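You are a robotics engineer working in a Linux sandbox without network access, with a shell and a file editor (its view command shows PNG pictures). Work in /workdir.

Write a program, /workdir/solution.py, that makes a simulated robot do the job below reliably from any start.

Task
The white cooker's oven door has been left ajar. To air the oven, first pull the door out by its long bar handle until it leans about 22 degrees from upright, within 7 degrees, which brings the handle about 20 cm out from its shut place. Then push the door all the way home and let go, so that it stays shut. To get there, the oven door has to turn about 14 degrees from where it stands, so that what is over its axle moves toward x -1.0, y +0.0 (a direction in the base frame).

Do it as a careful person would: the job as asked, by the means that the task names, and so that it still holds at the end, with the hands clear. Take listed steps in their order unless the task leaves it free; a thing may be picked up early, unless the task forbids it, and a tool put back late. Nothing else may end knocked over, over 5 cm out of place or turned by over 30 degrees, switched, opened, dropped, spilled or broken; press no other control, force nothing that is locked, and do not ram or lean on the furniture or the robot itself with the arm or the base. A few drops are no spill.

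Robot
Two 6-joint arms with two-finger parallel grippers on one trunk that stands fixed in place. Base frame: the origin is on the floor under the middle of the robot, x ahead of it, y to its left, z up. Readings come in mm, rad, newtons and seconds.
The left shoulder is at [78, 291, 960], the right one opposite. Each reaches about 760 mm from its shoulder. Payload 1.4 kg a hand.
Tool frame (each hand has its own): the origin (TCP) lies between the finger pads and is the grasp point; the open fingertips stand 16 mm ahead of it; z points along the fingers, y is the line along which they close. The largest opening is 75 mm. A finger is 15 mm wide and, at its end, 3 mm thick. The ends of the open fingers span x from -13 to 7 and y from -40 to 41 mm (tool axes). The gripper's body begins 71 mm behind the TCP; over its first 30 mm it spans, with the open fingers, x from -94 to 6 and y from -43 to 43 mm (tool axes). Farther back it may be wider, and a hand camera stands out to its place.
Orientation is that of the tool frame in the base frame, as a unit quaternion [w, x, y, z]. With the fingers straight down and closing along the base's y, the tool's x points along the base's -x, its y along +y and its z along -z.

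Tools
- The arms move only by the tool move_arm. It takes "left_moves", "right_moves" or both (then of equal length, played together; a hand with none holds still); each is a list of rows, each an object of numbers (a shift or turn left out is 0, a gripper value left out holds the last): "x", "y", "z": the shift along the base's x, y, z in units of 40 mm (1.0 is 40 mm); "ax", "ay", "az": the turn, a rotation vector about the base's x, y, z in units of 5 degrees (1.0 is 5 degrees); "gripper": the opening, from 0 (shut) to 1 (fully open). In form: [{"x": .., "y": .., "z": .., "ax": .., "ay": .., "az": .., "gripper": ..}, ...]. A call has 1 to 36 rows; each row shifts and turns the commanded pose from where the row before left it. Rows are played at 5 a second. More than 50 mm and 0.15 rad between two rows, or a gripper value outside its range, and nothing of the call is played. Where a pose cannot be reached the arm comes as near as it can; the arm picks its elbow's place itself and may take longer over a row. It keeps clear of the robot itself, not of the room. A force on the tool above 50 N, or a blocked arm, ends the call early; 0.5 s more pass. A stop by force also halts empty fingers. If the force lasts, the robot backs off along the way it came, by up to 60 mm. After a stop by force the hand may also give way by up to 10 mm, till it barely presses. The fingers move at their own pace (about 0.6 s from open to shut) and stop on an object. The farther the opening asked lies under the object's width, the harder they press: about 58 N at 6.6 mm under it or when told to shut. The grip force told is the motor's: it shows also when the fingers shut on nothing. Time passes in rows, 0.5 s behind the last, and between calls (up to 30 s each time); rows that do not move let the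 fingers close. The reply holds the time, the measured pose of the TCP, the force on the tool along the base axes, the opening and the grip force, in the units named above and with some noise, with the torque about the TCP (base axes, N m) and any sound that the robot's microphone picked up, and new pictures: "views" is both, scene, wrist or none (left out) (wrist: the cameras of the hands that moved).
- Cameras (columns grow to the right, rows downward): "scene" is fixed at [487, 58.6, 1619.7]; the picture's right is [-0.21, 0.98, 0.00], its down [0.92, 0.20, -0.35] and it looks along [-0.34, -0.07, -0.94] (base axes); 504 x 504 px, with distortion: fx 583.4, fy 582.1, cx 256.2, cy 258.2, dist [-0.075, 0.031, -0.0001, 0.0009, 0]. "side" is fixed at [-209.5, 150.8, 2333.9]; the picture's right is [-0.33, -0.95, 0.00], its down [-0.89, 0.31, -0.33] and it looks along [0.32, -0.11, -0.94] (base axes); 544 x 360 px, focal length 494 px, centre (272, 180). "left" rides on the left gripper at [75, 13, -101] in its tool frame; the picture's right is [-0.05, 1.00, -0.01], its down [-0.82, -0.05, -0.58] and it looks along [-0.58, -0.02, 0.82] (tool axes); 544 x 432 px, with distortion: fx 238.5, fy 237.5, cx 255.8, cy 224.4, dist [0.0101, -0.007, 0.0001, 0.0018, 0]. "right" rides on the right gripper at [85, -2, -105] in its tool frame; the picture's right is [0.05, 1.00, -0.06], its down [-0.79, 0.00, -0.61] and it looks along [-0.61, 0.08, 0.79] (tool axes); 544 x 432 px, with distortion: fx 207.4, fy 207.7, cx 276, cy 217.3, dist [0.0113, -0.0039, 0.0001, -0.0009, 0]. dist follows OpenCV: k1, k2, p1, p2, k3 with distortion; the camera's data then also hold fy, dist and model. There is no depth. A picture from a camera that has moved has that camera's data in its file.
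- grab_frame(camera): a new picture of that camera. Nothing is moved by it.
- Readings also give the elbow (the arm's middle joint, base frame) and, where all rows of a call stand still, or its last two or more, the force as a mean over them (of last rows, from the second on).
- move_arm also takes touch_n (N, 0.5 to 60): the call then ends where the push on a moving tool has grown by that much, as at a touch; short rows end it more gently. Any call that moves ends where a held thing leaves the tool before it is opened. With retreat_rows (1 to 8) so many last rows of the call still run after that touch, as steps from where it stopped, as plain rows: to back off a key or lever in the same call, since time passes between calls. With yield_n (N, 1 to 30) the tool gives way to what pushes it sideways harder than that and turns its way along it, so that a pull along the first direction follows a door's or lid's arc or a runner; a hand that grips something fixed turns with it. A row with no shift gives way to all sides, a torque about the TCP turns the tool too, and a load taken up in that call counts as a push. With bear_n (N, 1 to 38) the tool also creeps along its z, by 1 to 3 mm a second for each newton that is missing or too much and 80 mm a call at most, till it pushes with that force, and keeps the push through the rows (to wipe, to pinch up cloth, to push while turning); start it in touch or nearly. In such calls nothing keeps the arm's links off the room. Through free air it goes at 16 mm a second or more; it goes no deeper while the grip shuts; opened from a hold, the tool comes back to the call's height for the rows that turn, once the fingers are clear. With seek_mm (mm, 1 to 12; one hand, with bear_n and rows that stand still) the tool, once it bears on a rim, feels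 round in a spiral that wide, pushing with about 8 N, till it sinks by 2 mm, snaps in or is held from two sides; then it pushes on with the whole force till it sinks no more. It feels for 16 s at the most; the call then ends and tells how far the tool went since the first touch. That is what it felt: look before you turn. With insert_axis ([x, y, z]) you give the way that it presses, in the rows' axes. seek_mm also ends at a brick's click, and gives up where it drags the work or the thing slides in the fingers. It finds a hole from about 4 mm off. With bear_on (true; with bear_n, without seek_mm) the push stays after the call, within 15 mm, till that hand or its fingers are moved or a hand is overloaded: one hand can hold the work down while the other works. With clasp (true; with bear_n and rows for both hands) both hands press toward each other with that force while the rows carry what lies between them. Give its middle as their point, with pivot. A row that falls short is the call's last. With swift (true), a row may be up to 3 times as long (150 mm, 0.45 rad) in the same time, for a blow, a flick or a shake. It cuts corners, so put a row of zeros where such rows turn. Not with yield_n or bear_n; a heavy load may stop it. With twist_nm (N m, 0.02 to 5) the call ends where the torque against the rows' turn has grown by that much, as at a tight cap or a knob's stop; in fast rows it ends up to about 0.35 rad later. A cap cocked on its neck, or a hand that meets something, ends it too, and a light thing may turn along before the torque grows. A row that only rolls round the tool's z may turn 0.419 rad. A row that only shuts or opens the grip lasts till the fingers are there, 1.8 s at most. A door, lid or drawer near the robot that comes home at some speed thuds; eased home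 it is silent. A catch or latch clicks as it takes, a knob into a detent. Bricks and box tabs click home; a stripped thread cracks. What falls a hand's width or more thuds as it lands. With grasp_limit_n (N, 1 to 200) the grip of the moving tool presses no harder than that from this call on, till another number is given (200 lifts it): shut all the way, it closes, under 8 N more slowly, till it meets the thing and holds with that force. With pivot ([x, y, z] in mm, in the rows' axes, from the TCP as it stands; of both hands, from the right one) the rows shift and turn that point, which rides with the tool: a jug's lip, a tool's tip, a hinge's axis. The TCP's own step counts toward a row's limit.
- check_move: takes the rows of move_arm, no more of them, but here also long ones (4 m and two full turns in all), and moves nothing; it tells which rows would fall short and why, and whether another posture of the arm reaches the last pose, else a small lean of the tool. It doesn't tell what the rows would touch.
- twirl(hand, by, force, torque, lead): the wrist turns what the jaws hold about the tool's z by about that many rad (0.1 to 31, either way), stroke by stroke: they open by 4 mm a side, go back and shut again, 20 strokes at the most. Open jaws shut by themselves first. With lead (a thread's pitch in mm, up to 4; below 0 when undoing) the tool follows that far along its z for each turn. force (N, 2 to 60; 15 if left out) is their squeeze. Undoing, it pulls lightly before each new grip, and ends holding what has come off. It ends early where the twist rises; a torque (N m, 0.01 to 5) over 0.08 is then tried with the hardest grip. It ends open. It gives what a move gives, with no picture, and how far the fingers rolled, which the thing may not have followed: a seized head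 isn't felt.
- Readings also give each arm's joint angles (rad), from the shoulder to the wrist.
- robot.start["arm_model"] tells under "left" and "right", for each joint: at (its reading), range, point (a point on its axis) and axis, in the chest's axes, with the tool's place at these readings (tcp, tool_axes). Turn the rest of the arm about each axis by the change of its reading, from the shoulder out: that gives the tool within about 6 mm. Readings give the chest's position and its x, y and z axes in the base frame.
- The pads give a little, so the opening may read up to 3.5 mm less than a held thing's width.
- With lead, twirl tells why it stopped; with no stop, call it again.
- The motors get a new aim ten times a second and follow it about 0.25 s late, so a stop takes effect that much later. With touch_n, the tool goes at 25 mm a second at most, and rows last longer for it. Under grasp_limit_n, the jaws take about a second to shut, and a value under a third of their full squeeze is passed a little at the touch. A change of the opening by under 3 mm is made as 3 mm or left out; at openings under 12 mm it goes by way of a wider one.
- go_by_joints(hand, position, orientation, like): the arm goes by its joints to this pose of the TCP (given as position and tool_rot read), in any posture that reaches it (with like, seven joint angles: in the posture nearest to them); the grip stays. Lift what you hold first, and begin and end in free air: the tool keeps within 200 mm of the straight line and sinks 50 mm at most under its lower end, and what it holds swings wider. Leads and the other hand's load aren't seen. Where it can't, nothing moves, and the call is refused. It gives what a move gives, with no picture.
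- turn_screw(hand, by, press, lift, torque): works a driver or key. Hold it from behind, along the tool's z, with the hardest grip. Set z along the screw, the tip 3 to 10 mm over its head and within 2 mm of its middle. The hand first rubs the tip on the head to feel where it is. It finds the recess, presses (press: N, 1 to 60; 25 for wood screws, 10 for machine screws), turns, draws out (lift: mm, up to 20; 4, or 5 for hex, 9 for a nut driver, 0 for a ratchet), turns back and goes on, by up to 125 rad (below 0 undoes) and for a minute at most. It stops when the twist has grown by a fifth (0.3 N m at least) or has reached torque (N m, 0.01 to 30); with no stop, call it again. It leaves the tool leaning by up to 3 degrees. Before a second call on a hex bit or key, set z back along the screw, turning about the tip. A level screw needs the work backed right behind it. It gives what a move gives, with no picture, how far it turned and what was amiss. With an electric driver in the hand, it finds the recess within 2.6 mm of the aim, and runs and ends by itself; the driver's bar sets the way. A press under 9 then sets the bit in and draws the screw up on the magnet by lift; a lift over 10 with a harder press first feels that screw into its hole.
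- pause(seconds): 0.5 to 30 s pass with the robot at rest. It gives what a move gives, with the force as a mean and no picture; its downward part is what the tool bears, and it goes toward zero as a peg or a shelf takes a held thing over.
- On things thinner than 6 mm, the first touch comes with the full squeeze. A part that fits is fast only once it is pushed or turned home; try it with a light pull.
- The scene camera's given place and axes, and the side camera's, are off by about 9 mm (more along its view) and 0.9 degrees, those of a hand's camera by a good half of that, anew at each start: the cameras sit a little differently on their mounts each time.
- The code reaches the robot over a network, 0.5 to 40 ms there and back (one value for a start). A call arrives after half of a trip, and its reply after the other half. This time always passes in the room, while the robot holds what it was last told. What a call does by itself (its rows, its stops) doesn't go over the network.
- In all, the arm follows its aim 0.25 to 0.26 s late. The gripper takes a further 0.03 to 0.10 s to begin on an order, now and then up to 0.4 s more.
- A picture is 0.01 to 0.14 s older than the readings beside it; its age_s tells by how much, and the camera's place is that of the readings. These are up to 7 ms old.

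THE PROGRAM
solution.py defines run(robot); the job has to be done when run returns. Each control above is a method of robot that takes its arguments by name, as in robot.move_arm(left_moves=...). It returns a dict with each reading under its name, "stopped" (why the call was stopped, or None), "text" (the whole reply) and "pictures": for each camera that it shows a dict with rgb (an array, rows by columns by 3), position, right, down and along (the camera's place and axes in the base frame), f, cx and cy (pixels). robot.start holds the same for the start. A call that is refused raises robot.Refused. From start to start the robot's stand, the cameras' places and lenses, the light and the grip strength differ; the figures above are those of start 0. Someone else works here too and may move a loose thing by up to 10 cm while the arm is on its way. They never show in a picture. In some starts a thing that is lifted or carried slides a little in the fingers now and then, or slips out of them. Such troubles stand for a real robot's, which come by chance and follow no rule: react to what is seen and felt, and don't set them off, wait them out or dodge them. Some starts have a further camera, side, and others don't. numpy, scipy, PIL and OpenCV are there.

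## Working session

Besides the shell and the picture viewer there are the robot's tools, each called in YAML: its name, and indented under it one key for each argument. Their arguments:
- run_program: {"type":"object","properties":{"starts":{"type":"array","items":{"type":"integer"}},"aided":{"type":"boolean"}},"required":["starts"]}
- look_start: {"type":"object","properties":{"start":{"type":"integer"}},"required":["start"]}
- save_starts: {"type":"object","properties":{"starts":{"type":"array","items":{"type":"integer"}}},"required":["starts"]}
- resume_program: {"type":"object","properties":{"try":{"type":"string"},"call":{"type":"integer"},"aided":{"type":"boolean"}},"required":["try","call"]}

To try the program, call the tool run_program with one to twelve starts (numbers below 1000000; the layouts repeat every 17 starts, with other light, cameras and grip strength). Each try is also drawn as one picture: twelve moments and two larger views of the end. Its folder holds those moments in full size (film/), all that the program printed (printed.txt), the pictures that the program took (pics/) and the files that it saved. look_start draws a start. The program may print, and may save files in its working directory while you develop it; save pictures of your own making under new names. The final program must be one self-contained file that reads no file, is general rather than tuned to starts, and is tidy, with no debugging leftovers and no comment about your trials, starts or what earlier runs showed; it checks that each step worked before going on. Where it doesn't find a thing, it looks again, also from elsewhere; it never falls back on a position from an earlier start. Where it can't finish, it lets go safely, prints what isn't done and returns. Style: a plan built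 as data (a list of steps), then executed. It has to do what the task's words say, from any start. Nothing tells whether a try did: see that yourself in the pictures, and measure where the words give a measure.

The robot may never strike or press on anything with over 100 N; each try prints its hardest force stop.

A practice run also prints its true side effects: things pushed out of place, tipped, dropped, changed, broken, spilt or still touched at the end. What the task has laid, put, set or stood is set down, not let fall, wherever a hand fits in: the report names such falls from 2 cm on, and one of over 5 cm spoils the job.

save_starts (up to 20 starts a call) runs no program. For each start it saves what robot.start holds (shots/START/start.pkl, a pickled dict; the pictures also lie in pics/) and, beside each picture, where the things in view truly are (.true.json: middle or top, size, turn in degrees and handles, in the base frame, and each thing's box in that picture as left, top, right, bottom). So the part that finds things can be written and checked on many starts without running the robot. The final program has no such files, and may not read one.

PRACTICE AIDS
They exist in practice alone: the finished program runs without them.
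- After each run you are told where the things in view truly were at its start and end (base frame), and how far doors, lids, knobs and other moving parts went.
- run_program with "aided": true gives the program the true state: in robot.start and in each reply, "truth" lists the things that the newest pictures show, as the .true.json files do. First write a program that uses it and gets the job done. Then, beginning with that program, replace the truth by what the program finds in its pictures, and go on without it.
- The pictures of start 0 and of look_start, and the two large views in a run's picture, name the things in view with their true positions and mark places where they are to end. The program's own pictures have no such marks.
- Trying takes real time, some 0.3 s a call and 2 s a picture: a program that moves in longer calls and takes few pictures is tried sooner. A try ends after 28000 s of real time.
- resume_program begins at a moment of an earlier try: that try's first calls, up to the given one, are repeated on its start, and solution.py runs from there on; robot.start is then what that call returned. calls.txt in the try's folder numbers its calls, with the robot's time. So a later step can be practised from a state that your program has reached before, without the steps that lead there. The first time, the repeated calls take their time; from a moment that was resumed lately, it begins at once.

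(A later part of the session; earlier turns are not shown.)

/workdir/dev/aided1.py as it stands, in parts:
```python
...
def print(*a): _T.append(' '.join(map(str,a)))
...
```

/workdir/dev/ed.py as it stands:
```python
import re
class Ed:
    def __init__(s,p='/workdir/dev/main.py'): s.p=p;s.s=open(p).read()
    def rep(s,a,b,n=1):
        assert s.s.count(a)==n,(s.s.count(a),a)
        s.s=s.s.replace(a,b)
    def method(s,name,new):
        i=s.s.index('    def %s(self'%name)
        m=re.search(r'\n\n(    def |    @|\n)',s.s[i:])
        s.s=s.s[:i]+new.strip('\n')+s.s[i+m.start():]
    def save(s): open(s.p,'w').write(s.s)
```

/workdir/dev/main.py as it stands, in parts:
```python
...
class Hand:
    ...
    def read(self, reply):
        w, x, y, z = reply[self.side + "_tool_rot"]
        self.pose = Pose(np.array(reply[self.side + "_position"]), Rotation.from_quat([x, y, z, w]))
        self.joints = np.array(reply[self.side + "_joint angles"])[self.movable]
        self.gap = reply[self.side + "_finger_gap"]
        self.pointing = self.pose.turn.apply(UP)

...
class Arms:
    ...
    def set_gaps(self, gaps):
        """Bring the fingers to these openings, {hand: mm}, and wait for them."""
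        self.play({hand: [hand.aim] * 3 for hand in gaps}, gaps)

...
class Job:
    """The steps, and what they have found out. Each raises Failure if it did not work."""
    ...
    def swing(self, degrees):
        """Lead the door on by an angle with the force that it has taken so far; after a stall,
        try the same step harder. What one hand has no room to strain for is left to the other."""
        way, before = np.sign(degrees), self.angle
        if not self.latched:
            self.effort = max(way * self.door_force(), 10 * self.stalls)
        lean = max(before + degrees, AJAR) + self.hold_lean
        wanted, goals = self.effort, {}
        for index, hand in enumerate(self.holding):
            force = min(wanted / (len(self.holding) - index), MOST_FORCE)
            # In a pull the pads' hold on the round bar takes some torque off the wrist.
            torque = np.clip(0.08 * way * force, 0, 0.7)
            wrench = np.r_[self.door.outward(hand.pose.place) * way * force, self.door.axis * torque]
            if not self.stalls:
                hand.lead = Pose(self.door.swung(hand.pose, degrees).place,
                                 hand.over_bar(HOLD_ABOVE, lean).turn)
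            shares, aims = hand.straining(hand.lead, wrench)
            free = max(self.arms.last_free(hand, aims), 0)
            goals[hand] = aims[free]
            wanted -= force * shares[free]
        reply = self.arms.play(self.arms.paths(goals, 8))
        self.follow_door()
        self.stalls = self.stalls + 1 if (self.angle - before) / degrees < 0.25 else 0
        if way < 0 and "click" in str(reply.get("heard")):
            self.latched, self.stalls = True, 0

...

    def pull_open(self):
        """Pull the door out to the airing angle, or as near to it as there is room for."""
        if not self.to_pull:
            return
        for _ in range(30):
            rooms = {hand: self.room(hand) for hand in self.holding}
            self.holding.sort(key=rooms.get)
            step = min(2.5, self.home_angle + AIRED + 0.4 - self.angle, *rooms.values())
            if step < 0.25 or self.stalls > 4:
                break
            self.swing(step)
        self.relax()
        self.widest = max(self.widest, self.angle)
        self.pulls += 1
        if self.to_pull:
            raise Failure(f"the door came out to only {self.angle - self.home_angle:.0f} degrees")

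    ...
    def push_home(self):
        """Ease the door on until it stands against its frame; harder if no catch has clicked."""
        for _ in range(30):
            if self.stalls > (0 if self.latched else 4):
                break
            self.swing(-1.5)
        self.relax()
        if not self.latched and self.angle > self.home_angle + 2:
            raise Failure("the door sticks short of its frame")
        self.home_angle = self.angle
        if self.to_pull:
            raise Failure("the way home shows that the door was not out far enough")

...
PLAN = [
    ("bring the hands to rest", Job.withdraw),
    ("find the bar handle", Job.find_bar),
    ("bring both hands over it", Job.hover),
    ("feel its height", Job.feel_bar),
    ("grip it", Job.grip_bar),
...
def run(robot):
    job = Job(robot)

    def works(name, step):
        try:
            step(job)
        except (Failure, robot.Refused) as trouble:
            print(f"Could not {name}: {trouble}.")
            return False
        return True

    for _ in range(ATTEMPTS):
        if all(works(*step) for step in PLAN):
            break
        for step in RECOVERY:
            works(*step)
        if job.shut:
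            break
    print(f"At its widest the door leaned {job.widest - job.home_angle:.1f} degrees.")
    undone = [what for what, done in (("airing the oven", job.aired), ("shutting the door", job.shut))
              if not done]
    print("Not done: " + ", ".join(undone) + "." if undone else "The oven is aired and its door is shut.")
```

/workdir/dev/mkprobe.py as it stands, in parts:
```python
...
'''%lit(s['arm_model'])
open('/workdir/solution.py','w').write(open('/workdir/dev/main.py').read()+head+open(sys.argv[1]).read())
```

run_program:
  starts: [118,108,106,23,117,110,107,113]
  aided: true

```text
start 118: the program ran to its end; ended at 93 s after 163 calls; force stops 0; side effects: none; picture: runs/024_start118/film.png
truly, at the start (base frame, mm): oven door middle [456.0, 54.0, 555.0], turned to 8.0 degrees (shut 0.0, open 88.0); dutch oven lid middle [678.0, -140.0, 1004.0], turned -90.0 degrees; dutch oven middle [678.0, -140.0, 928.0], turned -55.0 degrees
truly, at the end (base frame, mm): oven door middle [496.0, 54.0, 556.0], turned to -0.0 degrees (shut 0.0, open 88.0); dutch oven lid middle [678.0, -140.0, 1004.0], turned -90.0 degrees; dutch oven middle [678.0, -140.0, 928.0], turned -55.0 degrees
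truly, parts that move: oven door turns from 0 (shut) to 88 (open) degrees: 8 at the start, -0 to 21.3 on the way, -0 at the end; upper oven rack slides from 0 (shut) to 272 (open) mm: 0 at the start, 0 to 0 on the way, 0 at the end
At its widest the door leaned 21.7 degrees.
The oven is aired and its door is shut.

start 108: the program ran to its end; ended at 96 s after 184 calls; force stops 0; side effects: none; picture: runs/024_start108/film.png
truly, at the start (base frame, mm): oven door middle [412.0, 5.0, 585.0], turned to 8.0 degrees (shut 0.0, open 88.0); dutch oven lid middle [611.0, -213.0, 1038.0], turned -96.0 degrees; dutch oven middle [611.0, -213.0, 960.0], turned -61.0 degrees
truly, at the end (base frame, mm): oven door middle [452.0, 1.0, 585.0], turned to -0.0 degrees (shut 0.0, open 88.0); dutch oven lid middle [611.0, -213.0, 1038.0], turned -96.0 degrees; dutch oven middle [611.0, -213.0, 960.0], turned -61.0 degrees
truly, parts that move: oven door turns from 0 (shut) to 88 (open) degrees: 8 at the start, 0 to 17.4 on the way, -0 at the end; narrow base cabinet door turns from 0 (shut) to 100 (open) degrees: 0 at the start, 0 to 0 on the way, 0 at the end; upper oven rack slides from 0 (shut) to 273 (open) mm: 0 at the start, 0 to 0 on the way, 0 at the end
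At its widest the door leaned 16.8 degrees.
The oven is aired and its door is shut.

start 106: the program ran to its end; ended at 93 s after 153 calls; force stops 0; side effects: none; picture: runs/024_start106/film.png
truly, at the start (base frame, mm): oven door middle [431.0, 46.0, 584.0], turned to 8.0 degrees (shut 0.0, open 88.0); dutch oven middle [632.0, -170.0, 959.0], turned -61.0 degrees; dutch oven lid middle [632.0, -170.0, 1037.0], turned -96.0 degrees
truly, at the end (base frame, mm): oven door middle [471.0, 42.0, 585.0], turned to -0.0 degrees (shut 0.0, open 88.0); dutch oven middle [632.0, -170.0, 959.0], turned -61.0 degrees; dutch oven lid middle [632.0, -170.0, 1037.0], turned -96.0 degrees
truly, parts that move: oven door turns from 0 (shut) to 88 (open) degrees: 8 at the start, -0 to 19.1 on the way, -0 at the end; upper oven rack slides from 0 (shut) to 273 (open) mm: 0 at the start, 0 to 0 on the way, 0 at the end
At its widest the door leaned 18.9 degrees.
The oven is aired and its door is shut.

start 23: the program ran to its end; ended at 94 s after 150 calls; force stops 0; side effects: none; picture: runs/024_start23/film.png
truly, at the start (base frame, mm): oven door middle [412.0, 5.0, 585.0], turned to 8.0 degrees (shut 0.0, open 88.0); dutch oven middle [610.0, -213.0, 960.0], turned -61.0 degrees; dutch oven lid middle [610.0, -213.0, 1038.0], turned -96.0 degrees
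truly, at the end (base frame, mm): oven door middle [452.0, 1.0, 585.0], turned to -0.0 degrees (shut 0.0, open 88.0); dutch oven middle [610.0, -213.0, 960.0], turned -61.0 degrees; dutch oven lid middle [610.0, -213.0, 1038.0], turned -96.0 degrees; flask lid middle [644.0, 484.0, 937.0], turned -96.0 degrees
truly, parts that move: oven door turns from 0 (shut) to 88 (open) degrees: 8 at the start, -0 to 18.7 on the way, -0 at the end; narrow base cabinet door turns from 0 (shut) to 100 (open) degrees: 0 at the start, 0 to 0 on the way, 0 at the end; upper oven rack slides from 0 (shut) to 273 (open) mm: 0 at the start, 0 to 0 on the way, 0 at the end
At its widest the door leaned 18.1 degrees.
The oven is aired and its door is shut.

start 117: the program ran to its end; ended at 97 s after 166 calls; force stops 0; side effects: none; picture: runs/024_start117/film.png
truly, at the start (base frame, mm): oven door middle [491.0, 58.0, 593.0], turned to 8.0 degrees (shut 0.0, open 88.0)
truly, at the end (base frame, mm): oven door middle [533.0, 57.0, 593.0], turned to -0.0 degrees (shut 0.0, open 88.0); dutch oven middle [718.0, -152.0, 984.0], turned -56.0 degrees; dutch oven lid middle [718.0, -152.0, 1064.0], turned -91.0 degrees
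truly, parts that move: oven door turns from 0 (shut) to 88 (open) degrees: 8 at the start, -0 to 22.5 on the way, -0 at the end
At its widest the door leaned 22.2 degrees.
The oven is aired and its door is shut.

start 110: the program ran to its end; ended at 105 s after 184 calls; force stops 0; side effects: none; picture: runs/024_start110/film.png
truly, at the start (base frame, mm): oven door middle [509.0, 15.0, 615.0], turned to 8.0 degrees (shut 0.0, open 88.0); dutch oven middle [741.0, -198.0, 1015.0], turned -56.0 degrees; dutch oven lid middle [741.0, -198.0, 1096.0], turned -91.0 degrees
truly, at the end (base frame, mm): oven door middle [552.0, 14.0, 616.0], turned to -0.0 degrees (shut 0.0, open 88.0); dutch oven middle [741.0, -198.0, 1015.0], turned -56.0 degrees; dutch oven lid middle [741.0, -198.0, 1096.0], turned -91.0 degrees
truly, parts that move: oven door turns from 0 (shut) to 88 (open) degrees: 8 at the start, -0 to 23.3 on the way, -0 at the end
At its widest the door leaned 23.0 degrees.
The oven is aired and its door is shut.

start 107: the program ran to its end; ended at 102 s after 168 calls; force stops 0; side effects: none; picture: runs/024_start107/film.png
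truly, at the start (base frame, mm): oven door middle [514.0, 100.0, 563.0], turned to 8.0 degrees (shut 0.0, open 88.0)
truly, at the end (base frame, mm): oven door middle [554.0, 99.0, 563.0], turned to -0.0 degrees (shut 0.0, open 88.0); dutch oven middle [729.0, -103.0, 937.0], turned -57.0 degrees; dutch oven lid middle [729.0, -103.0, 1012.0], turned -92.0 degrees
truly, parts that move: oven door turns from 0 (shut) to 88 (open) degrees: 8 at the start, -0 to 22.2 on the way, -0 at the end; upper oven rack slides from 0 (shut) to 274 (open) mm: 0 at the start, 0 to 0 on the way, 0 at the end
At its widest the door leaned 22.2 degrees.
The oven is aired and its door is shut.

start 113: the program ran to its end; ended at 103 s after 169 calls; force stops 0; side effects: none; picture: runs/024_start113/film.png
truly, at the start (base frame, mm): oven door middle [499.0, 108.0, 599.0], turned to 8.0 degrees (shut 0.0, open 88.0)
truly, at the end (base frame, mm): oven door middle [541.0, 113.0, 599.0], turned to -0.0 degrees (shut 0.0, open 88.0)
truly, parts that move: oven door turns from 0 (shut) to 88 (open) degrees: 8 at the start, -0 to 24.2 on the way, -0 at the end
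At its widest the door leaned 23.9 degrees.
The oven is aired and its door is shut.
```

```bash
cd /workdir && grep -c -E "short by|other arm" runs/024_*/trace.txt; for f in runs/024_*/trace.txt; do echo == $f; grep -E "grip_bar/regrip" $f | tail -2 | cut -c1-170; grep "ease_back/swing t" $f | head -1 | cut -c1-170; done; grep "pull_open" runs/024_start113/trace.txt | cut -c1-170;  grep "pull_open/swing t" runs/024_start108/trace.txt | cut -c1-170
```

```text
runs/024_start106/trace.txt:0
runs/024_start107/trace.txt:0
runs/024_start108/trace.txt:0
runs/024_start110/trace.txt:0
runs/024_start113/trace.txt:0
runs/024_start117/trace.txt:0
runs/024_start118/trace.txt:0
runs/024_start23/trace.txt:0
== runs/024_start106/trace.txt
grip_bar/regrip t38 true8.0 | l [348 256 814] e[-3 0 1] ln-3 sp5 g28.4 F[-4 0 2] | r [319 -6 818] e[-2 -1 2] ln-2 sp5 g29.2 F[-5 -4 1] 
grip_bar/regrip t40 true8.0 | l [350 255 814] e[-1 0 1] ln-2 sp5 g21.2 F[-4 -1 1] | r [322 -6 818] e[0 -1 2] ln-1 sp5 g21.2 F[-2 -1 1] 
ease_back/swing t52 est18.5 F-28 true18.6 | r [227 3 786] e[-11 0 -6] ln7 sp5 g21.2 F[-8 -4 1] | l [259 265 779] e[-13 2 -6] ln5 sp5 g21.2 F[-5 1 -3] 
== runs/024_start107/trace.txt
grip_bar/regrip t39 true8.0 | l [416 198 803] e[-2 1 2] ln-2 sp5 g28.7 F[-4 0 1] | r [405 -88 807] e[-2 1 4] ln-2 sp5 g28.7 F[-4 -1 1] 
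grip_bar/regrip t40 true8.0 | l [417 198 803] e[-2 1 2] ln-2 sp5 g21.3 F[-6 2 0] | r [404 -88 807] e[-2 1 4] ln-2 sp5 g21.3 F[-2 -2 1] 
ease_back/swing t55 est21.4 F-33 true21.3 | l [299 198 763] e[-7 2 -4] ln10 sp5 g21.3 F[-6 0 0] | r [286 -84 766] e[-7 0 -5] ln11 sp5 g21.3 F[-8 -1 0] 
== runs/024_start108/trace.txt
grip_bar/regrip t38 true8.0 | l [334 256 822] e[-3 1 1] ln-3 sp5 g29.1 F[-2 0 0] | r [310 -2 824] e[-2 0 2] ln-1 sp5 g28.3 F[-4 -4 1] 
grip_bar/regrip t40 true8.0 | l [335 256 823] e[-2 0 1] ln-2 sp5 g21.3 F[-4 2 1] | r [309 -2 824] e[-3 0 2] ln-1 sp5 g21.3 F[-4 -3 1] 
ease_back/swing t55 est16.3 F-30 true16.5 | r [235 6 800] e[-9 0 -5] ln6 sp5 g21.3 F[-7 2 0] | l [260 264 799] e[-10 2 -4] ln4 sp5 g21.3 F[-8 0 0] 
== runs/024_start110/trace.txt
grip_bar/regrip t37 true8.0 | l [405 198 870] e[-2 0 3] ln-2 sp5 g29.7 F[-4 1 0] | r [398 -90 868] e[-2 -1 2] ln-2 sp5 g30.1 F[-4 -2 0] 
grip_bar/regrip t39 true8.0 | l [404 199 870] e[-2 0 3] ln-2 sp5 g22.8 F[-4 1 0] | r [399 -90 868] e[-2 0 2] ln-2 sp5 g22.8 F[-4 -2 1] 
ease_back/swing t53 est23.0 F-19 true23.2 | l [262 200 818] e[-16 2 -9] ln8 sp5 g22.8 F[-3 -2 -2] | r [257 -86 815] e[-16 -1 -9] ln8 sp5 g22.8 F[-7 3 1] 
== runs/024_start113/trace.txt
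grip_bar/regrip t39 true8.0 | r [413 -97 849] e[0 1 2] ln-2 sp5 g29.3 F[-6 -4 0] 
grip_bar/regrip t40 true8.0 | l [387 184 844] e[-1 0 1] ln-1 sp5 g22.2 F[-4 1 1] | r [413 -97 849] e[0 1 2] ln-2 sp5 g22.2 F[-5 -2 0] 
ease_back/swing t55 est23.9 F-13 true24.2 | l [246 172 786] e[-16 -2 -9] ln9 sp6 g22.2 F[-11 -2 0] | r [263 -110 794] e[-16 -3 -9] ln7 sp5 g22.2 F[0 3 0] 
== runs/024_start117/trace.txt
grip_bar/regrip t39 true8.0 | r [381 -93 835] e[-2 -2 3] ln-2 sp5 g29.1 F[-5 -3 0] 
grip_bar/regrip t40 true8.0 | l [396 198 852] e[-2 0 1] ln-3 sp5 g22.1 F[-4 1 0] | r [383 -93 834] e[0 -1 2] ln-1 sp5 g22.2 F[-4 -2 0] 
ease_back/swing t54 est21.3 F-30 true21.5 | r [262 -92 787] e[-8 0 -5] ln10 sp5 g22.2 F[-9 -2 0] | l [270 197 810] e[-8 2 -5] ln9 sp5 g22.1 F[-8 1 0] 
== runs/024_start118/trace.txt
grip_bar/regrip t39 true8.0 | r [356 -92 792] e[-2 -1 2] ln-2 sp5 g28.1 F[-3 -2 1] 
grip_bar/regrip t40 true8.0 | l [352 190 784] e[0 1 1] ln-1 sp5 g21.1 F[-2 1 0] | r [355 -91 793] e[-3 0 2] ln-2 sp5 g21.1 F[-2 -1 1] 
ease_back/swing t54 est21.5 F-33 true21.3 | l [237 189 738] e[-15 0 -8] ln7 sp6 g20.8 F[-6 0 1] | r [240 -93 750] e[-15 -1 -7] ln7 sp6 g21.1 F[-6 0 0] 
== runs/024_start23/trace.txt
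grip_bar/regrip t40 true8.0 | l [335 260 821] e[-1 2 3] ln-2 sp5 g28.6 F[-2 0 1] | r [309 -2 822] e[-2 -1 3] ln-1 sp5 g29.0 F[-4 -2 1] 
grip_bar/regrip t41 true8.0 | l [336 260 821] e[-1 1 3] ln-2 sp5 g21.2 F[-3 0 1] | r [309 -2 822] e[-2 -1 3] ln-1 sp5 g21.2 F[-3 -3 0] 
ease_back/swing t53 est18.3 F-28 true18.6 | r [218 8 791] e[-16 1 -7] ln5 sp5 g21.2 F[-7 -2 0] | l [243 270 790] e[-16 3 -7] ln3 sp5 g21.2 F[-6 1 0] 
pull_open/swing t42 est9.7 F37 true9.6 | l [371 182 840] e[7 0 2] ln1 sp6 g22.2 F[7 -1 2] | r [396 -96 846] e[7 3 4] ln0 sp6 g22.2 F[10 6 2] 
pull_open/swing t46 est15.1 F13 true14.7 | l [320 179 826] e[83 -23 -2] ln-2 sp4 g22.2 F[8 -2 2] | r [344 -99 829] e[76 36 -2] ln-4 sp4 g22.2 F[8 4 1] 
pull_open/swing t47 est19.6 F24 true19.6 | l [281 176 807] e[13 -10 -2] ln4 sp5 g22.2 F[7 -4 0] | r [302 -105 813] e[10 9 2] ln2 sp4 g22.2 F[6 5 1] 
pull_open/swing t50 est24.4 F11 true24.2 | l [242 173 786] e[36 -23 4] ln9 sp6 g22.2 F[6 -2 0] | r [257 -108 792] e[30 30 7] ln6 sp5 g22.2 F[4 2 4] 
  short pull_open/room ['left'] 8/11 ["the arm would meet the robot's body"]
  short pull_open/room ['right'] 9/11 ["the arm would meet the robot's body"]
pull_open/relax t51 est24.1 F2 true24.2 | l [244 172 786] e[2 -1 0] ln9 sp6 g22.2 F[0 -3 1] | r [260 -107 793] e[4 0 1] ln7 sp5 g22.2 F[-3 -4 1] 
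pull_open/relax t52 est24.1 F1 true24.2 | l [245 172 786] e[0 0 0] ln9 sp6 g22.2 F[-1 -1 2] | r [261 -108 793] e[1 -1 0] ln7 sp5 g22.2 F[-2 -3 -1] 
pull_open/swing t41 est9.6 F10 true9.5 | l [321 256 819] e[9 -2 3] ln1 sp5 g21.3 F[8 0 1] | r [294 1 820] e[7 1 3] ln1 sp6 g21.3 F[7 4 1] 
pull_open/swing t43 est11.5 F13 true11.2 | l [303 258 814] e[33 -7 7] ln3 sp5 g21.3 F[5 1 3] | r [276 2 816] e[23 3 7] ln3 sp6 g21.3 F[6 -3 4] 
pull_open/swing t44 est13.5 F15 true13.3 | l [284 259 808] e[43 -10 8] ln4 sp5 g21.3 F[4 1 2] | r [258 4 810] e[28 5 8] ln5 sp5 g21.3 F[9 -2 5] 
pull_open/swing t46 est15.7 F20 true15.5 | l [265 261 801] e[47 -12 10] ln6 sp5 g21.3 F[4 1 2] | r [239 6 803] e[29 6 9] ln7 sp5 g21.3 F[8 2 4] 
pull_open/swing t46 est17.4 F14 true17.3 | r [224 9 797] e[13 2 5] ln9 sp5 g21.3 F[7 7 1] | l [249 262 795] e[39 -10 10] ln8 sp5 g21.3 F[6 0 3] 
pull_open/swing t47 est17.4 F15 true17.3 | r [224 8 797] e[13 1 5] ln9 sp5 g21.3 F[4 1 2] | l [249 263 795] e[35 -9 9] ln8 sp5 g21.3 F[7 -2 0] 
pull_open/swing t48 est17.4 F15 true17.3 | r [224 8 797] e[13 1 5] ln9 sp5 g21.3 F[4 1 2] | l [249 263 795] e[35 -9 9] ln8 sp5 g21.3 F[6 -2 1] 
pull_open/swing t49 est17.4 F14 true17.3 | r [224 8 797] e[12 1 4] ln9 sp5 g21.3 F[2 1 0] | l [249 263 795] e[36 -9 9] ln8 sp5 g21.3 F[8 -1 0] 
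pull_open/swing t50 est17.5 F12 true17.4 | r [224 8 797] e[12 1 4] ln9 sp5 g21.3 F[1 0 0] | l [249 263 795] e[38 -10 9] ln8 sp5 g21.3 F[8 -1 1] 
pull_open/swing t50 est17.5 F12 true17.4 | r [224 8 797] e[12 1 4] ln9 sp5 g21.3 F[2 1 1] | l [249 263 795] e[38 -10 9] ln8 sp5 g21.3 F[7 0 2] 
```

```bash
cd /workdir && cp dev/main.py dev/main_v4.py && cat > dev/inject_b.py <<'EOF'

# ---- fault: one hand loses the bar in the pull; the first airing counts as too small
_n=[0,0]
_swing=Job.swing
def swing(self,d):
    _n[0]+=1
    if _n[0]==3: self.arms.set_gaps({self.arms.right:40})
    _swing(self,d)
Job.swing=swing
def push_home(j):
    _n[1]+=1
    if _n[1]==1 and j.pulls<2: j.widest=14
    Job.push_home(j)
for _i,(_nm,_f) in enumerate(PLAN):
    if _f.__name__=='push_home': PLAN[_i]=(_nm,push_home)
EOF
cat dev/main.py dev/inject_b.py dev/wrap.py > solution.py
```

```text
(no output)
```

run_program:
  starts: [108,118,113,110,117]
  aided: true

```text
start 108: the program ran to its end; ended at 209 s after 359 calls; force stops 0; side effects: none; picture: runs/025_start108/film.png
truly, at the start (base frame, mm): oven door middle [412.0, 5.0, 585.0], turned to 8.0 degrees (shut 0.0, open 88.0); dutch oven lid middle [611.0, -213.0, 1038.0], turned -96.0 degrees; dutch oven middle [611.0, -213.0, 960.0], turned -61.0 degrees
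truly, at the end (base frame, mm): oven door middle [452.0, 1.0, 585.0], turned to -0.0 degrees (shut 0.0, open 88.0); dutch oven lid middle [611.0, -213.0, 1038.0], turned -96.0 degrees; dutch oven middle [611.0, -213.0, 960.0], turned -61.0 degrees
truly, parts that move: oven door turns from 0 (shut) to 88 (open) degrees: 8 at the start, -0 to 19 on the way, -0 at the end; narrow base cabinet door turns from 0 (shut) to 100 (open) degrees: 0 at the start, 0 to 0 on the way, 0 at the end
The right hand lost the bar.
Could not push the door home: the way home shows that the door was not out far enough.
At its widest the door leaned 18.3 degrees.
The oven is aired and its door is shut.

start 118: the program ran to its end; ended at 203 s after 389 calls; force stops 0; side effects: none; picture: runs/025_start118/film.png
truly, at the start (base frame, mm): oven door middle [456.0, 54.0, 555.0], turned to 8.0 degrees (shut 0.0, open 88.0); dutch oven lid middle [678.0, -140.0, 1004.0], turned -90.0 degrees; dutch oven middle [678.0, -140.0, 928.0], turned -55.0 degrees
truly, at the end (base frame, mm): oven door middle [496.0, 54.0, 556.0], turned to -0.0 degrees (shut 0.0, open 88.0); dutch oven lid middle [678.0, -140.0, 1004.0], turned -90.0 degrees; dutch oven middle [678.0, -140.0, 928.0], turned -55.0 degrees
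truly, parts that move: oven door turns from 0 (shut) to 88 (open) degrees: 8 at the start, -0 to 20.9 on the way, -0 at the end; upper oven rack slides from 0 (shut) to 272 (open) mm: 0 at the start, 0 to 0 on the way, 0 at the end
The right hand lost the bar.
Could not push the door home: the way home shows that the door was not out far enough.
At its widest the door leaned 21.1 degrees.
The oven is aired and its door is shut.

start 113: the program ran to its end; ended at 240 s after 448 calls; force stops 0; side effects: none; picture: runs/025_start113/film.png
truly, at the start (base frame, mm): oven door middle [499.0, 108.0, 599.0], turned to 8.0 degrees (shut 0.0, open 88.0)
truly, at the end (base frame, mm): oven door middle [541.0, 113.0, 599.0], turned to -0.0 degrees (shut 0.0, open 88.0)
truly, parts that move: oven door turns from 0 (shut) to 88 (open) degrees: 8 at the start, -0 to 23.1 on the way, -0 at the end; upper oven rack slides from 0 (shut) to 286 (open) mm: 0 at the start, 0 to 0 on the way, 0 at the end
The right hand lost the bar.
Could not push the door home: the way home shows that the door was not out far enough.
At its widest the door leaned 21.8 degrees.
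The oven is aired and its door is shut.

start 110: the program ran to its end; ended at 268 s after 429 calls; force stops 0; side effects: none; picture: runs/025_start110/film.png
truly, at the start (base frame, mm): oven door middle [509.0, 15.0, 615.0], turned to 8.0 degrees (shut 0.0, open 88.0); dutch oven middle [741.0, -198.0, 1015.0], turned -56.0 degrees; dutch oven lid middle [741.0, -198.0, 1096.0], turned -91.0 degrees
truly, at the end (base frame, mm): oven door middle [552.0, 14.0, 616.0], turned to -0.0 degrees (shut 0.0, open 88.0); dutch oven middle [741.0, -198.0, 1015.0], turned -56.0 degrees; dutch oven lid middle [741.0, -198.0, 1096.0], turned -91.0 degrees
truly, parts that move: oven door turns from 0 (shut) to 88 (open) degrees: 8 at the start, -0 to 24.4 on the way, -0 at the end
The right hand lost the bar.
Could not ease the door back: the door does not go back.
Could not ease the door back: the door does not go back.
Could not push the door home: the way home shows that the door was not out far enough.
At its widest the door leaned 23.8 degrees.
The oven is aired and its door is shut.

start 117: the program ran to its end; ended at 209 s after 354 calls; force stops 0; side effects: none; picture: runs/025_start117/film.png
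truly, at the start (base frame, mm): oven door middle [491.0, 58.0, 593.0], turned to 8.0 degrees (shut 0.0, open 88.0)
truly, at the end (base frame, mm): oven door middle [533.0, 57.0, 593.0], turned to -0.0 degrees (shut 0.0, open 88.0); dutch oven middle [718.0, -152.0, 984.0], turned -56.0 degrees; dutch oven lid middle [718.0, -152.0, 1064.0], turned -91.0 degrees
truly, parts that move: oven door turns from 0 (shut) to 88 (open) degrees: 8 at the start, -0 to 24.6 on the way, -0 at the end
The right hand lost the bar.
Could not push the door home: the way home shows that the door was not out far enough.
At its widest the door leaned 23.7 degrees.
The oven is aired and its door is shut.
```

```bash
cd /workdir && grep -E "ease_back/swing" runs/025_start110/trace.txt | head -14 | cut -c1-170; grep -c "short by" runs/025_*/trace.txt; python -m pyflakes dev/main.py 2>&1 | head; awk 'length>104' dev/main.py | head; sed -n 1,85p dev/main.py
```

```text
ease_back/swing/swing t58 est23.4 F-5 true23.7 | l [259 200 815] e[-16 2 -9] ln7 sp5 g22.8 F[-5 0 0] 
ease_back/swing/swing t61 est23.0 F-13 true23.7 | l [262 201 816] e[-76 24 -43] ln8 sp5 g22.8 F[-11 1 -4] 
ease_back/swing/swing t64 est22.6 F-22 true23.6 | l [266 201 817] e[-127 38 -93] ln9 sp5 g22.8 F[-15 1 -1] 
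ease_back/swing/swing t64 est22.6 F-22 true23.6 | l [266 201 817] e[-127 39 -93] ln9 sp5 g22.8 F[-16 1 -2] 
ease_back/swing/swing t65 est22.6 F-22 true23.6 | l [266 201 817] e[-127 39 -93] ln9 sp5 g22.8 F[-16 1 -3] 
ease_back/swing/swing t71 est23.3 F-9 true23.6 | l [260 200 815] e[-17 2 -9] ln8 sp5 g22.8 F[-8 0 0] 
ease_back/swing/swing t74 est22.9 F-18 true23.6 | l [263 201 816] e[-77 23 -43] ln8 sp5 g22.8 F[-11 1 -2] 
ease_back/swing/swing t76 est22.5 F-25 true23.4 | l [267 201 818] e[-128 38 -92] ln9 sp5 g22.8 F[-15 1 -4] 
ease_back/swing/swing t77 est22.5 F-25 true23.4 | l [267 201 818] e[-128 38 -93] ln9 sp5 g22.8 F[-17 2 -3] 
ease_back/swing/swing t78 est22.5 F-25 true23.4 | l [267 201 818] e[-128 38 -93] ln9 sp5 g22.8 F[-16 2 -3] 
ease_back/swing/swing t121 est22.2 F-30 true22.4 | l [269 197 819] e[-9 3 -5] ln11 sp4 g22.8 F[-7 0 -6] | r [263 -91 822] e[-8 -2 -5] ln11 sp5 g22.8 F[-5 1 -4] 
ease_back/swing/swing t125 est19.5 F-32 true20.0 | l [295 197 831] e[-86 29 -55] ln12 sp4 g22.8 F[-14 7 -5] | r [287 -92 834] e[-71 -24 -44] ln11 sp6 g22.8 F[-10 -3 -6] 
ease_back/swing/swing t126 est15.5 F-35 true16.0 | l [332 197 848] e[-85 25 -54] ln12 sp4 g22.8 F[-12 4 -7] | r [324 -94 850] e[-69 -23 -43] ln12 sp6 g22.8 F[-12 -4 -3] 
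ease_back/swing/swing t128 est9.9 F-41 true10.3 | l [385 197 867] e[-83 22 -56] ln12 sp4 g22.8 F[-14 4 -5] | r [378 -95 870] e[-68 -20 -46] ln12 sp6 g22.8 F[-16 -7 -6] 
runs/025_start108/trace.txt:1
runs/025_start110/trace.txt:0
runs/025_start113/trace.txt:0
runs/025_start117/trace.txt:0
runs/025_start118/trace.txt:0
python3.13: No module named pyflakes
    print("Not done: " + ", ".join(undone) + "." if undone else "The oven is aired and its door is shut.")
"""Air an oven: pull its door out by the bar handle, then push it home and let go.

The hand cameras find the bar as a white stripe over the floor and the fingertips
feel its height. Both hands take it from above, since the soft wrists give way
under the door's friction and the robot's own shelf leaves little room to make up
for that. Lengths are in mm, forces in N and door and hand leans in degrees.
"""
import re
from collections import namedtuple

import cv2
import numpy as np
from scipy import ndimage
from scipy.optimize import least_squares
from scipy.spatial.transform import Rotation

# The task's door angles, from upright.
AJAR, AIRED, TOLERANCE = 8.0, 22.0, 7.0

# The make of cooker, roughly.
BAR_RADIUS = 11.0
HEIGHT_PER_RADIUS = 74.6    # height of the bar while the door is ajar, per its radius
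SWING_PER_HEIGHT = 2 / 3    # radius of the bar's arc, per height of the bar
BAR_LEAD = 5.75             # angle by which the bar stands ahead of the door

# The robot.
STIFFNESS = np.array([80, 80, 80, 10, 10, 10.0])    # N m / rad, shoulder to wrist
FULL_GAP, TIP_AHEAD = 75.0, 16.0
REST_AHEAD, REST_ASIDE = 300.0, 200.0
FINEST_ROW = 4.0            # a row may fall short by less without that being told
HAND_LENGTH = 150.0         # weighs a turn against a shift
SHORTFALL = re.compile(r"(\w+) hand out of reach.*?row (\d+):.*?by ([\d.]+) mm and ([\d.]+) rad")
HIGH_LEANS = (12, 20, 28, 36)       # high up and far out, the wrist cannot point straight down
FINGER_OUTLINE = np.array([[-26, 0, -10], [-7, 0, 16], [6, 0, 16], [6, 1.5, 16], [6, 7, -12]])

# The hold.
HANDS_APART = 295.0         # straight ahead of the robot; off to one side less will do
SPLAY = 5.0                 # sideways lean of each hand, which keeps the wrists apart
HOLD_ABOVE = 3.0            # TCP over the bar's middle
FEEL_GAP, STRADDLE_GAP = 14.0, 44.0
PULL_LEAN, PUSH_LEAN = -10.0, 15.0  # of a hand, from the door: off the shelf, off the hob
SHELF_CLEARANCE = 3.0
MOST_FORCE = 20.0           # of one hand, along the door's arc
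ATTEMPTS = 4

# The plan view: what a camera looking straight down would see, short of the fingers.
PLAN_SCALE = 300.0
PLAN_ACROSS = np.arange(-0.75, 0.6, 1 / PLAN_SCALE)
PLAN_ALONG = np.arange(-0.2, 0.48, 2 / PLAN_SCALE)

AHEAD, LEFT, UP = np.eye(3)

Pose = namedtuple("Pose", "place turn")
Bar = namedtuple("Bar", "place inward radius")
Sighting = namedtuple("Sighting", "tcp eye ray half_angle inward")


class Failure(Exception):
    """A step did not work."""


def unit(vector):
    return vector / np.linalg.norm(vector)


def about(axis, degrees):
    return Rotation.from_rotvec(axis * np.radians(degrees))


def between(a, b, share):
    swing = Rotation.from_rotvec((b.turn * a.turn.inv()).as_rotvec() * share)
    return Pose(a.place + (b.place - a.place) * share, swing * a.turn)


def distance(a, b):
    return np.linalg.norm(b.place - a.place) + HAND_LENGTH * (b.turn * a.turn.inv()).magnitude()


def leaning(inward, lean):
    """The direction that leans from upright toward the robot by this angle."""
    return about(np.cross(inward, UP), lean).apply(UP)


# ---------------------------------------------------------------- seeing
```

```bash
cd /workdir && python - <<'EOF'
import glob,re,numpy as np
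for f in sorted(glob.glob('runs/01[35]_*/trace.txt')+glob.glob('runs/024_*/trace.txt')):
    L=open(f).read().split('\n');o=[]
    for k in ('pull_open/swing t','ease_back/swing t','push_home/swing t'):
        R=[re.search(r'F(-?\d+) true(-?[\d.]+)',l) for l in L if l.startswith(k)]
        F=[int(m[1]) for m in R if m];A=[float(m[2]) for m in R if m]
        mv=[F[i] for i in range(1,len(F)) if abs(A[i]-A[i-1])>1 and A[i]>0.6]
        st=0
        for i in range(1,len(A)):
            if abs(A[i]-A[i-1])<0.5: st+=1
            else: break
        o.append('%4.0f st%d'%(np.mean(mv) if mv else 0,st))
    print(f[5:-10].ljust(14),*o)
EOF
```

```text
013_start0       17 st0  -26 st0  -18 st0
013_start1       17 st0  -27 st0  -13 st0
013_start10      18 st0  -30 st0  -26 st0
013_start11      15 st0  -28 st0  -26 st0
013_start12      18 st0  -31 st0  -22 st0
013_start13      18 st0  -26 st0  -23 st0
013_start14      16 st0  -24 st3  -15 st0
013_start15      16 st0  -30 st0  -26 st0
013_start2       10 st0  -30 st0  -21 st0
013_start3       15 st0  -25 st0  -17 st0
013_start4       17 st0  -27 st0  -17 st0
013_start7       15 st0  -26 st0  -21 st0
015_start105     16 st0  -26 st0  -22 st0
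015_start106     18 st0  -25 st0  -13 st0
015_start107     14 st0  -32 st0  -21 st0
015_start108     14 st0  -30 st0  -23 st0
015_start110     20 st0  -27 st0  -19 st0
015_start111     16 st0  -28 st0  -22 st0
015_start112     16 st0  -27 st0  -20 st0
015_start113     20 st0  -25 st0  -17 st0
015_start114     17 st0  -30 st0  -25 st0
015_start116     17 st0  -28 st0  -24 st0
015_start117     21 st0  -17 st0   -8 st0
015_start118     14 st0  -27 st5  -22 st0
024_start106     15 st0  -27 st0  -12 st0
024_start107     14 st0  -30 st0  -21 st0
024_start108     16 st0  -30 st0  -20 st0
024_start110     21 st0  -25 st1  -10 st0
024_start113     16 st0  -29 st2  -19 st0
024_start117     17 st0  -34 st0  -21 st0
024_start118     12 st0  -26 st0    0 st0
024_start23      20 st0  -24 st0  -17 st0
```

```bash
cd /workdir && python - <<'EOF'
import sys; sys.path.insert(0,'dev')
from ed import Ed
e=Ed()
e.rep('''MOST_FORCE = 20.0           # of one hand, along the door's arc
''','''MOST_FORCE = 25.0           # of one hand, along the door's arc
FORCE_PER_STALL, MOST_STALLS = 10.0, 5
''')
e.rep("10 * self.stalls)","FORCE_PER_STALL * self.stalls)")
e.rep("self.stalls > 4","self.stalls > MOST_STALLS",2)
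e.rep("(0 if self.latched else 4)","(0 if self.latched else MOST_STALLS)")
e.rep('''    undone = [what for what, done in (("airing the oven", job.aired), ("shutting the door", job.shut))
              if not done]
    print("Not done: " + ", ".join(undone) + "." if undone else "The oven is aired and its door is shut.")''','''    for part, done in (("airing the oven", job.aired), ("shutting the door", job.shut)):
        print(f"{'Done' if done else 'Not done'}: {part}.")''')
e.save()
EOF
cp dev/main.py solution.py; python - <<'EOF'
import ast,re
s=open('/workdir/solution.py').read();t=ast.parse(s)
names=set()
for n in ast.walk(t):
    if isinstance(n,(ast.FunctionDef,ast.ClassDef)): names.add(n.name)
    if isinstance(n,ast.Name) and isinstance(n.ctx,ast.Store): names.add(n.id)
    if isinstance(n,ast.Attribute) and isinstance(n.ctx,ast.Store): names.add(n.attr)
print([n for n in names if len(re.findall(r'\b%s\b'%n,s))<2], 'open(' in s.replace('pull_open(',''), 'truth' in s)
EOF
sed -n 445,800p solution.py
```

```text
[] False False

# ---------------------------------------------------------------- the job

class Job:
    """The steps, and what they have found out. Each raises Failure if it did not work."""

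    def __init__(self, robot):
        self.arms = Arms(robot)
        for hand in self.arms.hands:
            hand.calibrate(robot.start["pictures"][hand.side])
        self.free_height = min(hand.pose.place[2] for hand in self.arms.hands)
        self.bar = self.door_seen = self.door = None
        self.angle = self.widest = AJAR
        self.home_angle = self.hold_lean = self.effort = 0.0
        self.holding = []
        self.pulls = self.stalls = 0
        self.latched = self.shut = False

    @property
    def aired(self):
        return abs(self.widest - self.home_angle - AIRED) < TOLERANCE

    @property
    def to_pull(self):
        return self.widest - self.home_angle < AIRED - TOLERANCE + 1 and self.pulls < 2

    @property
    def lean(self):
        """The lean that the hands go by: the door's, but no less than clears the hob."""
        return max(self.angle, AJAR)

    @property
    def approach(self):
        """The lean at which open fingers pass between the door's top edge and the shelf."""
        return max(self.angle + 3, AJAR + 9)

    def look(self, hand, eye, inward, leans, nearest, farthest):
        """Look for the bar from one place; a Sighting or None."""
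        pose = self.arms.look_pose(hand, eye, inward, leans)
        if pose is None:
            return None
        self.arms.move({hand: pose})
        picture = self.arms.picture(hand)
        hand.calibrate(picture)
        return sight_bar(picture, hand, inward, nearest, farthest)

    def find_bar(self):
        """Search from above with the left camera until two views agree on the bar."""
        left = self.arms.left
        ahead = left.bar.place[0] + 20 if left.bar else REST_AHEAD + 120
        for y in (REST_ASIDE, REST_ASIDE - 80):
            for shift in (0, -45, 45, -90, -135):
                eye = np.array([ahead + shift, y, self.free_height - left.camera[2]])
                first = self.look(left, eye, AHEAD, HIGH_LEANS, 170, 420)
                if first is None:
                    continue
                onward = -35 if first.ray[0] < -0.17 else 35
                radius = self.bar.radius if self.bar else gauge_radius(first)
                for step in (onward, -onward):
                    second = self.look(left, eye + AHEAD * step, AHEAD, HIGH_LEANS, 170, 420)
                    bar = second and locate_bar([first, second], radius)
                    if bar:
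                        self.bar = bar
                        self.door_seen = self.door_seen or Door(bar.place, bar.inward, AJAR)
                        self.angle = self.door_seen.angle(bar.place)
                        return
        raise Failure("the bar handle is not to be seen")

    def hover(self):
        """Bring each hand close over its own place on the bar. Where the bar is near the
        shelf, the places move toward its farther end, as far as it is seen to go."""
        run = np.cross(UP, self.bar.inward)
        ahead = self.bar.place - run * self.bar.place[1] / run[1]
        cramped = np.clip((358 - self.door_seen.bar_at(AJAR) @ self.bar.inward) / 35, 0, 1)
        best = cramped * np.clip(1800 * run[0], -180, 70)
        self.arms.set_gaps(dict.fromkeys(self.arms.hands, FEEL_GAP))
        for shift in dict.fromkeys((best, best * 2 / 3, best / 3, 0, 45, -45)):
            middle = self.bar.place[1] - HANDS_APART / 2 + shift
            apart = HANDS_APART - 0.28 * abs(middle)
            outer_first = self.arms.hands if middle > 0 else self.arms.hands[::-1]
            if all(self.come_over(hand, ahead + run * (middle + hand.outward * apart / 2))
                   for hand in outer_first):
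                return
            self.withdraw()
        raise Failure("the hand cameras do not see the bar from close by")

    def come_over(self, hand, place):
        """Look at a place on the bar from high up, then from close by; whether it was seen."""
        hand.bar = self.bar._replace(place=place)
        sightings = []
        if not self.close_in(hand, sightings, 245, (80, 45, 105), HIGH_LEANS):
            return False
        self.arms.move({hand: hand.over_bar(150, self.approach)})
        return self.close_in(hand, sightings, 157, (30, 38), self.lean - AJAR + np.array([0, 4, 8]))

    def close_in(self, hand, sightings, height, offsets, leans):
        """Renew hand.bar by a view from this height over it and beyond it, in the door's axes."""
        place, inward, radius = hand.bar
        for offset in offsets:
            eye = place + leaning(inward, self.lean) * height + leaning(inward, self.lean - 90) * offset
            seen = self.look(hand, eye, inward, leans, 0.75 * height, 1.35 * height)
            bar = seen and locate_bar(sightings + [seen], radius)
            if bar and abs(bar.place[2] - place[2]) < 25:
                sightings.append(seen)
                hand.bar = bar
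                return True
        return False

    def feel_bar(self):
        """Lower the nearly shut fingertips until they sit on the bar, to learn its height."""
        seat = TIP_AHEAD + np.sqrt(self.bar.radius ** 2 - (FEEL_GAP / 2 - 1) ** 2)
        seats = {hand: hand.over_bar(seat, self.approach) for hand in self.arms.hands}
        self.arms.settle({hand: Pose(place + UP * 24, turn) for hand, (place, turn) in seats.items()})
        for _ in range(13):
            heights = {hand: hand.pose.place[2] for hand in seats}
            self.arms.move({hand: Pose(hand.aim.place - UP * 5, hand.aim.turn) for hand in seats}, 3)
            for hand, before in heights.items():
                height = hand.pose.place[2]
                error = height - seats[hand].place[2]
                if error < -20:
                    raise Failure(f"the {hand.side} fingertips missed the bar")
                if height - hand.aim.place[2] > 12 and before - height < 2.5:
                    hand.bar = hand.bar._replace(place=hand.bar.place + UP * error)
                    del seats[hand]
            if not seats:
                self.arms.move({hand: hand.over_bar(seat + 6, self.approach)
                                for hand in self.arms.hands}, 10)
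                return
        raise Failure("the fingertips did not come to rest on the bar")

    def grip_bar(self):
        """Straddle the bar, leaning clear of the door's top edge, and take hold."""
        hands = self.arms.hands
        self.arms.set_gaps(dict.fromkeys(hands, STRADDLE_GAP))
        self.arms.settle({hand: hand.over_bar(HOLD_ABOVE, self.approach) for hand in hands})
        self.regrip(hands, PULL_LEAN)
        left, right = (hand.pose.place for hand in hands)
        self.door = self.door or Door((left + right) / 2, unit(np.cross(left - right, UP)), self.angle)
        self.latched = False
        self.follow_door()

    def regrip(self, hands, lean):
        """With the fingers loosely round the bar, take this lean from the door, then grip."""
        self.holding = []
        self.arms.set_gaps(dict.fromkeys(hands, 2 * self.bar.radius + 7))
        self.arms.settle({hand: hand.over_bar(HOLD_ABOVE, self.lean + lean) for hand in hands})
        self.arms.set_gaps(dict.fromkeys(hands, 0))
        if not all(hand.holds_bar() for hand in hands):
            raise Failure("the fingers did not close on the bar")
        self.holding, self.hold_lean = list(hands), lean

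    def follow_door(self):
        """Read the door's angle off the hands; a hand that has lost the bar is taken away."""
        for hand in [hand for hand in self.holding if not hand.holds_bar()]:
            print(f"The {hand.side} hand lost the bar.")
            self.holding.remove(hand)
            self.withdraw()
        if not self.holding:
            raise Failure("the bar slipped out of the fingers")
        for hand in self.holding:
            hand.bar = hand.bar._replace(place=hand.pose.place + hand.pointing * HOLD_ABOVE)
        self.angle = np.mean([self.door.angle(hand.pose.place) for hand in self.holding])

    def room(self, hand):
        """Degrees that the door may open before this hand comes too near the robot."""
        step = np.degrees(FINEST_ROW / self.door.radius)
        free = self.arms.last_free(hand, [self.door.swung(hand.pose, step * i) for i in range(11)])
        return step * free - np.degrees(SHELF_CLEARANCE / self.door.radius)

    def door_force(self):
        """What the hands together pull the door out with; a push is below zero."""
        spin = self.door.axis * 1000 / self.door.radius
        return sum(hand.force_along(np.r_[self.door.outward(hand.pose.place), spin])
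                   for hand in self.holding)

    def swing(self, degrees):
        """Lead the door on by an angle with the force that it has taken so far; after a stall,
        try the same step harder. What one hand has no room to strain for is left to the other."""
        way, before = np.sign(degrees), self.angle
        if not self.latched:
            self.effort = max(way * self.door_force(), FORCE_PER_STALL * self.stalls)
        lean = max(before + degrees, AJAR) + self.hold_lean
        wanted, goals = self.effort, {}
        for index, hand in enumerate(self.holding):
            force = min(wanted / (len(self.holding) - index), MOST_FORCE)
            # In a pull the pads' hold on the round bar takes some torque off the wrist.
            torque = np.clip(0.08 * way * force, 0, 0.7)
            wrench = np.r_[self.door.outward(hand.pose.place) * way * force, self.door.axis * torque]
            if not self.stalls:
                hand.lead = Pose(self.door.swung(hand.pose, degrees).place,
                                 hand.over_bar(HOLD_ABOVE, lean).turn)
            shares, aims = hand.straining(hand.lead, wrench)
            free = max(self.arms.last_free(hand, aims), 0)
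            goals[hand] = aims[free]
            wanted -= force * shares[free]
        reply = self.arms.play(self.arms.paths(goals, 8))
        self.follow_door()
        self.stalls = self.stalls + 1 if (self.angle - before) / degrees < 0.25 else 0
        if way < 0 and "click" in str(reply.get("heard")):
            self.latched, self.stalls = True, 0

    def relax(self):
        """Take the strain out of the arms, so that nothing springs when the fingers open."""
        self.stalls = 0
        for _ in range(2):
            self.arms.play(self.arms.paths({hand: hand.pose for hand in self.holding}, 15))
        self.follow_door()

    def pull_open(self):
        """Pull the door out to the airing angle, or as near to it as there is room for."""
        if not self.to_pull:
            return
        for _ in range(30):
            rooms = {hand: self.room(hand) for hand in self.holding}
            self.holding.sort(key=rooms.get)
            step = min(2.5, self.home_angle + AIRED + 0.4 - self.angle, *rooms.values())
            if step < 0.25 or self.stalls > MOST_STALLS:
                break
            self.swing(step)
        self.relax()
        self.widest = max(self.widest, self.angle)
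        self.pulls += 1
        if self.to_pull:
            raise Failure(f"the door came out to only {self.angle - self.home_angle:.0f} degrees")

    def ease_back(self):
        """Bring a door that is held back near ajar, where there is room round the bar."""
        if not self.holding:
            return
        self.relax()
        for _ in range(30):
            if self.latched or self.angle < self.home_angle + AJAR + 4:
                self.relax()
                return
            if self.stalls > MOST_STALLS:
                break
            self.swing(-2.0)
        self.relax()
        raise Failure("the door does not go back")

    def lean_away(self):
        """Take a hold at which the hands stay clear of the hob as the door shuts."""
        if not self.latched:
            self.regrip(self.holding, PUSH_LEAN)

    def push_home(self):
        """Ease the door on until it stands against its frame; harder if no catch has clicked."""
        for _ in range(30):
            if self.stalls > (0 if self.latched else MOST_STALLS):
                break
            self.swing(-1.5)
        self.relax()
        if not self.latched and self.angle > self.home_angle + 2:
            raise Failure("the door sticks short of its frame")
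        self.home_angle = self.angle
        if self.to_pull:
            raise Failure("the way home shows that the door was not out far enough")

    def let_go(self):
        """Open the fingers round the bar."""
        self.holding = []
        self.arms.set_gaps(dict.fromkeys(self.arms.hands, STRADDLE_GAP))
        if min(hand.gap for hand in self.arms.hands) < STRADDLE_GAP - 10:
            raise Failure("the fingers did not open")

    def check_shut(self):
        """See that the bar has stayed where the door was pushed to; in doubt, look again."""
        left, angles = self.arms.left, []
        x, y, _ = self.door_seen.bar_at(self.home_angle)
        for beyond in (25, 40, 10, -15, -45):
            eye = np.array([x + beyond, y, self.free_height - left.camera[2]])
            seen = self.look(left, eye, AHEAD, HIGH_LEANS, 170, 420)
            bar = seen and locate_bar([seen], self.bar.radius)
            if bar:
                angles.append(self.door_seen.angle(bar.place))
                self.shut = np.median(angles) < self.home_angle + 2
                if self.shut:
                    return
        raise Failure("the door came open again" if angles else "the bar handle is not to be seen")

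    def withdraw(self):
        """Bring the empty hands to rest over the gap between the robot and the cooker.
        Low ones first draw back along their fingers and rise."""
        inner_first = sorted((hand for hand in self.arms.hands if hand not in self.holding),
                             key=lambda hand: hand.outward * hand.pose.place[1])
        for hand in inner_first:
            turn = hand.across_bar(AHEAD, HIGH_LEANS[0])
            if hand.pose.place[2] < self.free_height - 25:
                off = hand.pose.place - hand.pointing * 50 + LEFT * hand.outward * 10
                up = np.array([min(off[0], REST_AHEAD), off[1] + hand.outward * 30, self.free_height])
                self.arms.play(self.arms.paths({hand: Pose(off, hand.pose.turn)}, 12))
                self.arms.play(self.arms.paths({hand: Pose(up, turn)}))
                if hand.pose.place[2] < self.free_height - 25:
                    raise Failure(f"the {hand.side} hand does not rise")
            rest = np.array([REST_AHEAD, REST_ASIDE * hand.outward, self.free_height])
            self.arms.move({hand: Pose(rest, turn)})

    def reset_aims(self):
        """Rows that fell short leave the aims in doubt; in free air they are where the hands are."""
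        for hand in self.arms.hands:
            hand.aim = hand.pose


PLAN = [
    ("bring the hands to rest", Job.withdraw),
    ("find the bar handle", Job.find_bar),
    ("bring both hands over it", Job.hover),
    ("feel its height", Job.feel_bar),
    ("grip it", Job.grip_bar),
    ("pull the door out", Job.pull_open),
    ("ease the door back", Job.ease_back),
    ("lean the hands away from the hob", Job.lean_away),
    ("push the door home", Job.push_home),
    ("let go", Job.let_go),
    ("lift the hands off the bar", Job.withdraw),
    ("see that the door stays shut", Job.check_shut),
    ("take the hands away", Job.withdraw),
]
RECOVERY = [
    ("ease the door back", Job.ease_back),
    ("let go", Job.let_go),
    ("take the hands away", Job.withdraw),
    ("begin anew", Job.reset_aims),
]


def run(robot):
    job = Job(robot)

    def works(name, step):
        try:
            step(job)
        except (Failure, robot.Refused) as trouble:
            print(f"Could not {name}: {trouble}.")
            return False
        return True

    for _ in range(ATTEMPTS):
        if all(works(*step) for step in PLAN):
            break
        for step in RECOVERY:
            works(*step)
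        if job.shut:
            break
    print(f"At its widest the door leaned {job.widest - job.home_angle:.1f} degrees.")
    for part, done in (("airing the oven", job.aired), ("shutting the door", job.shut)):
        print(f"{'Done' if done else 'Not done'}: {part}.")
```

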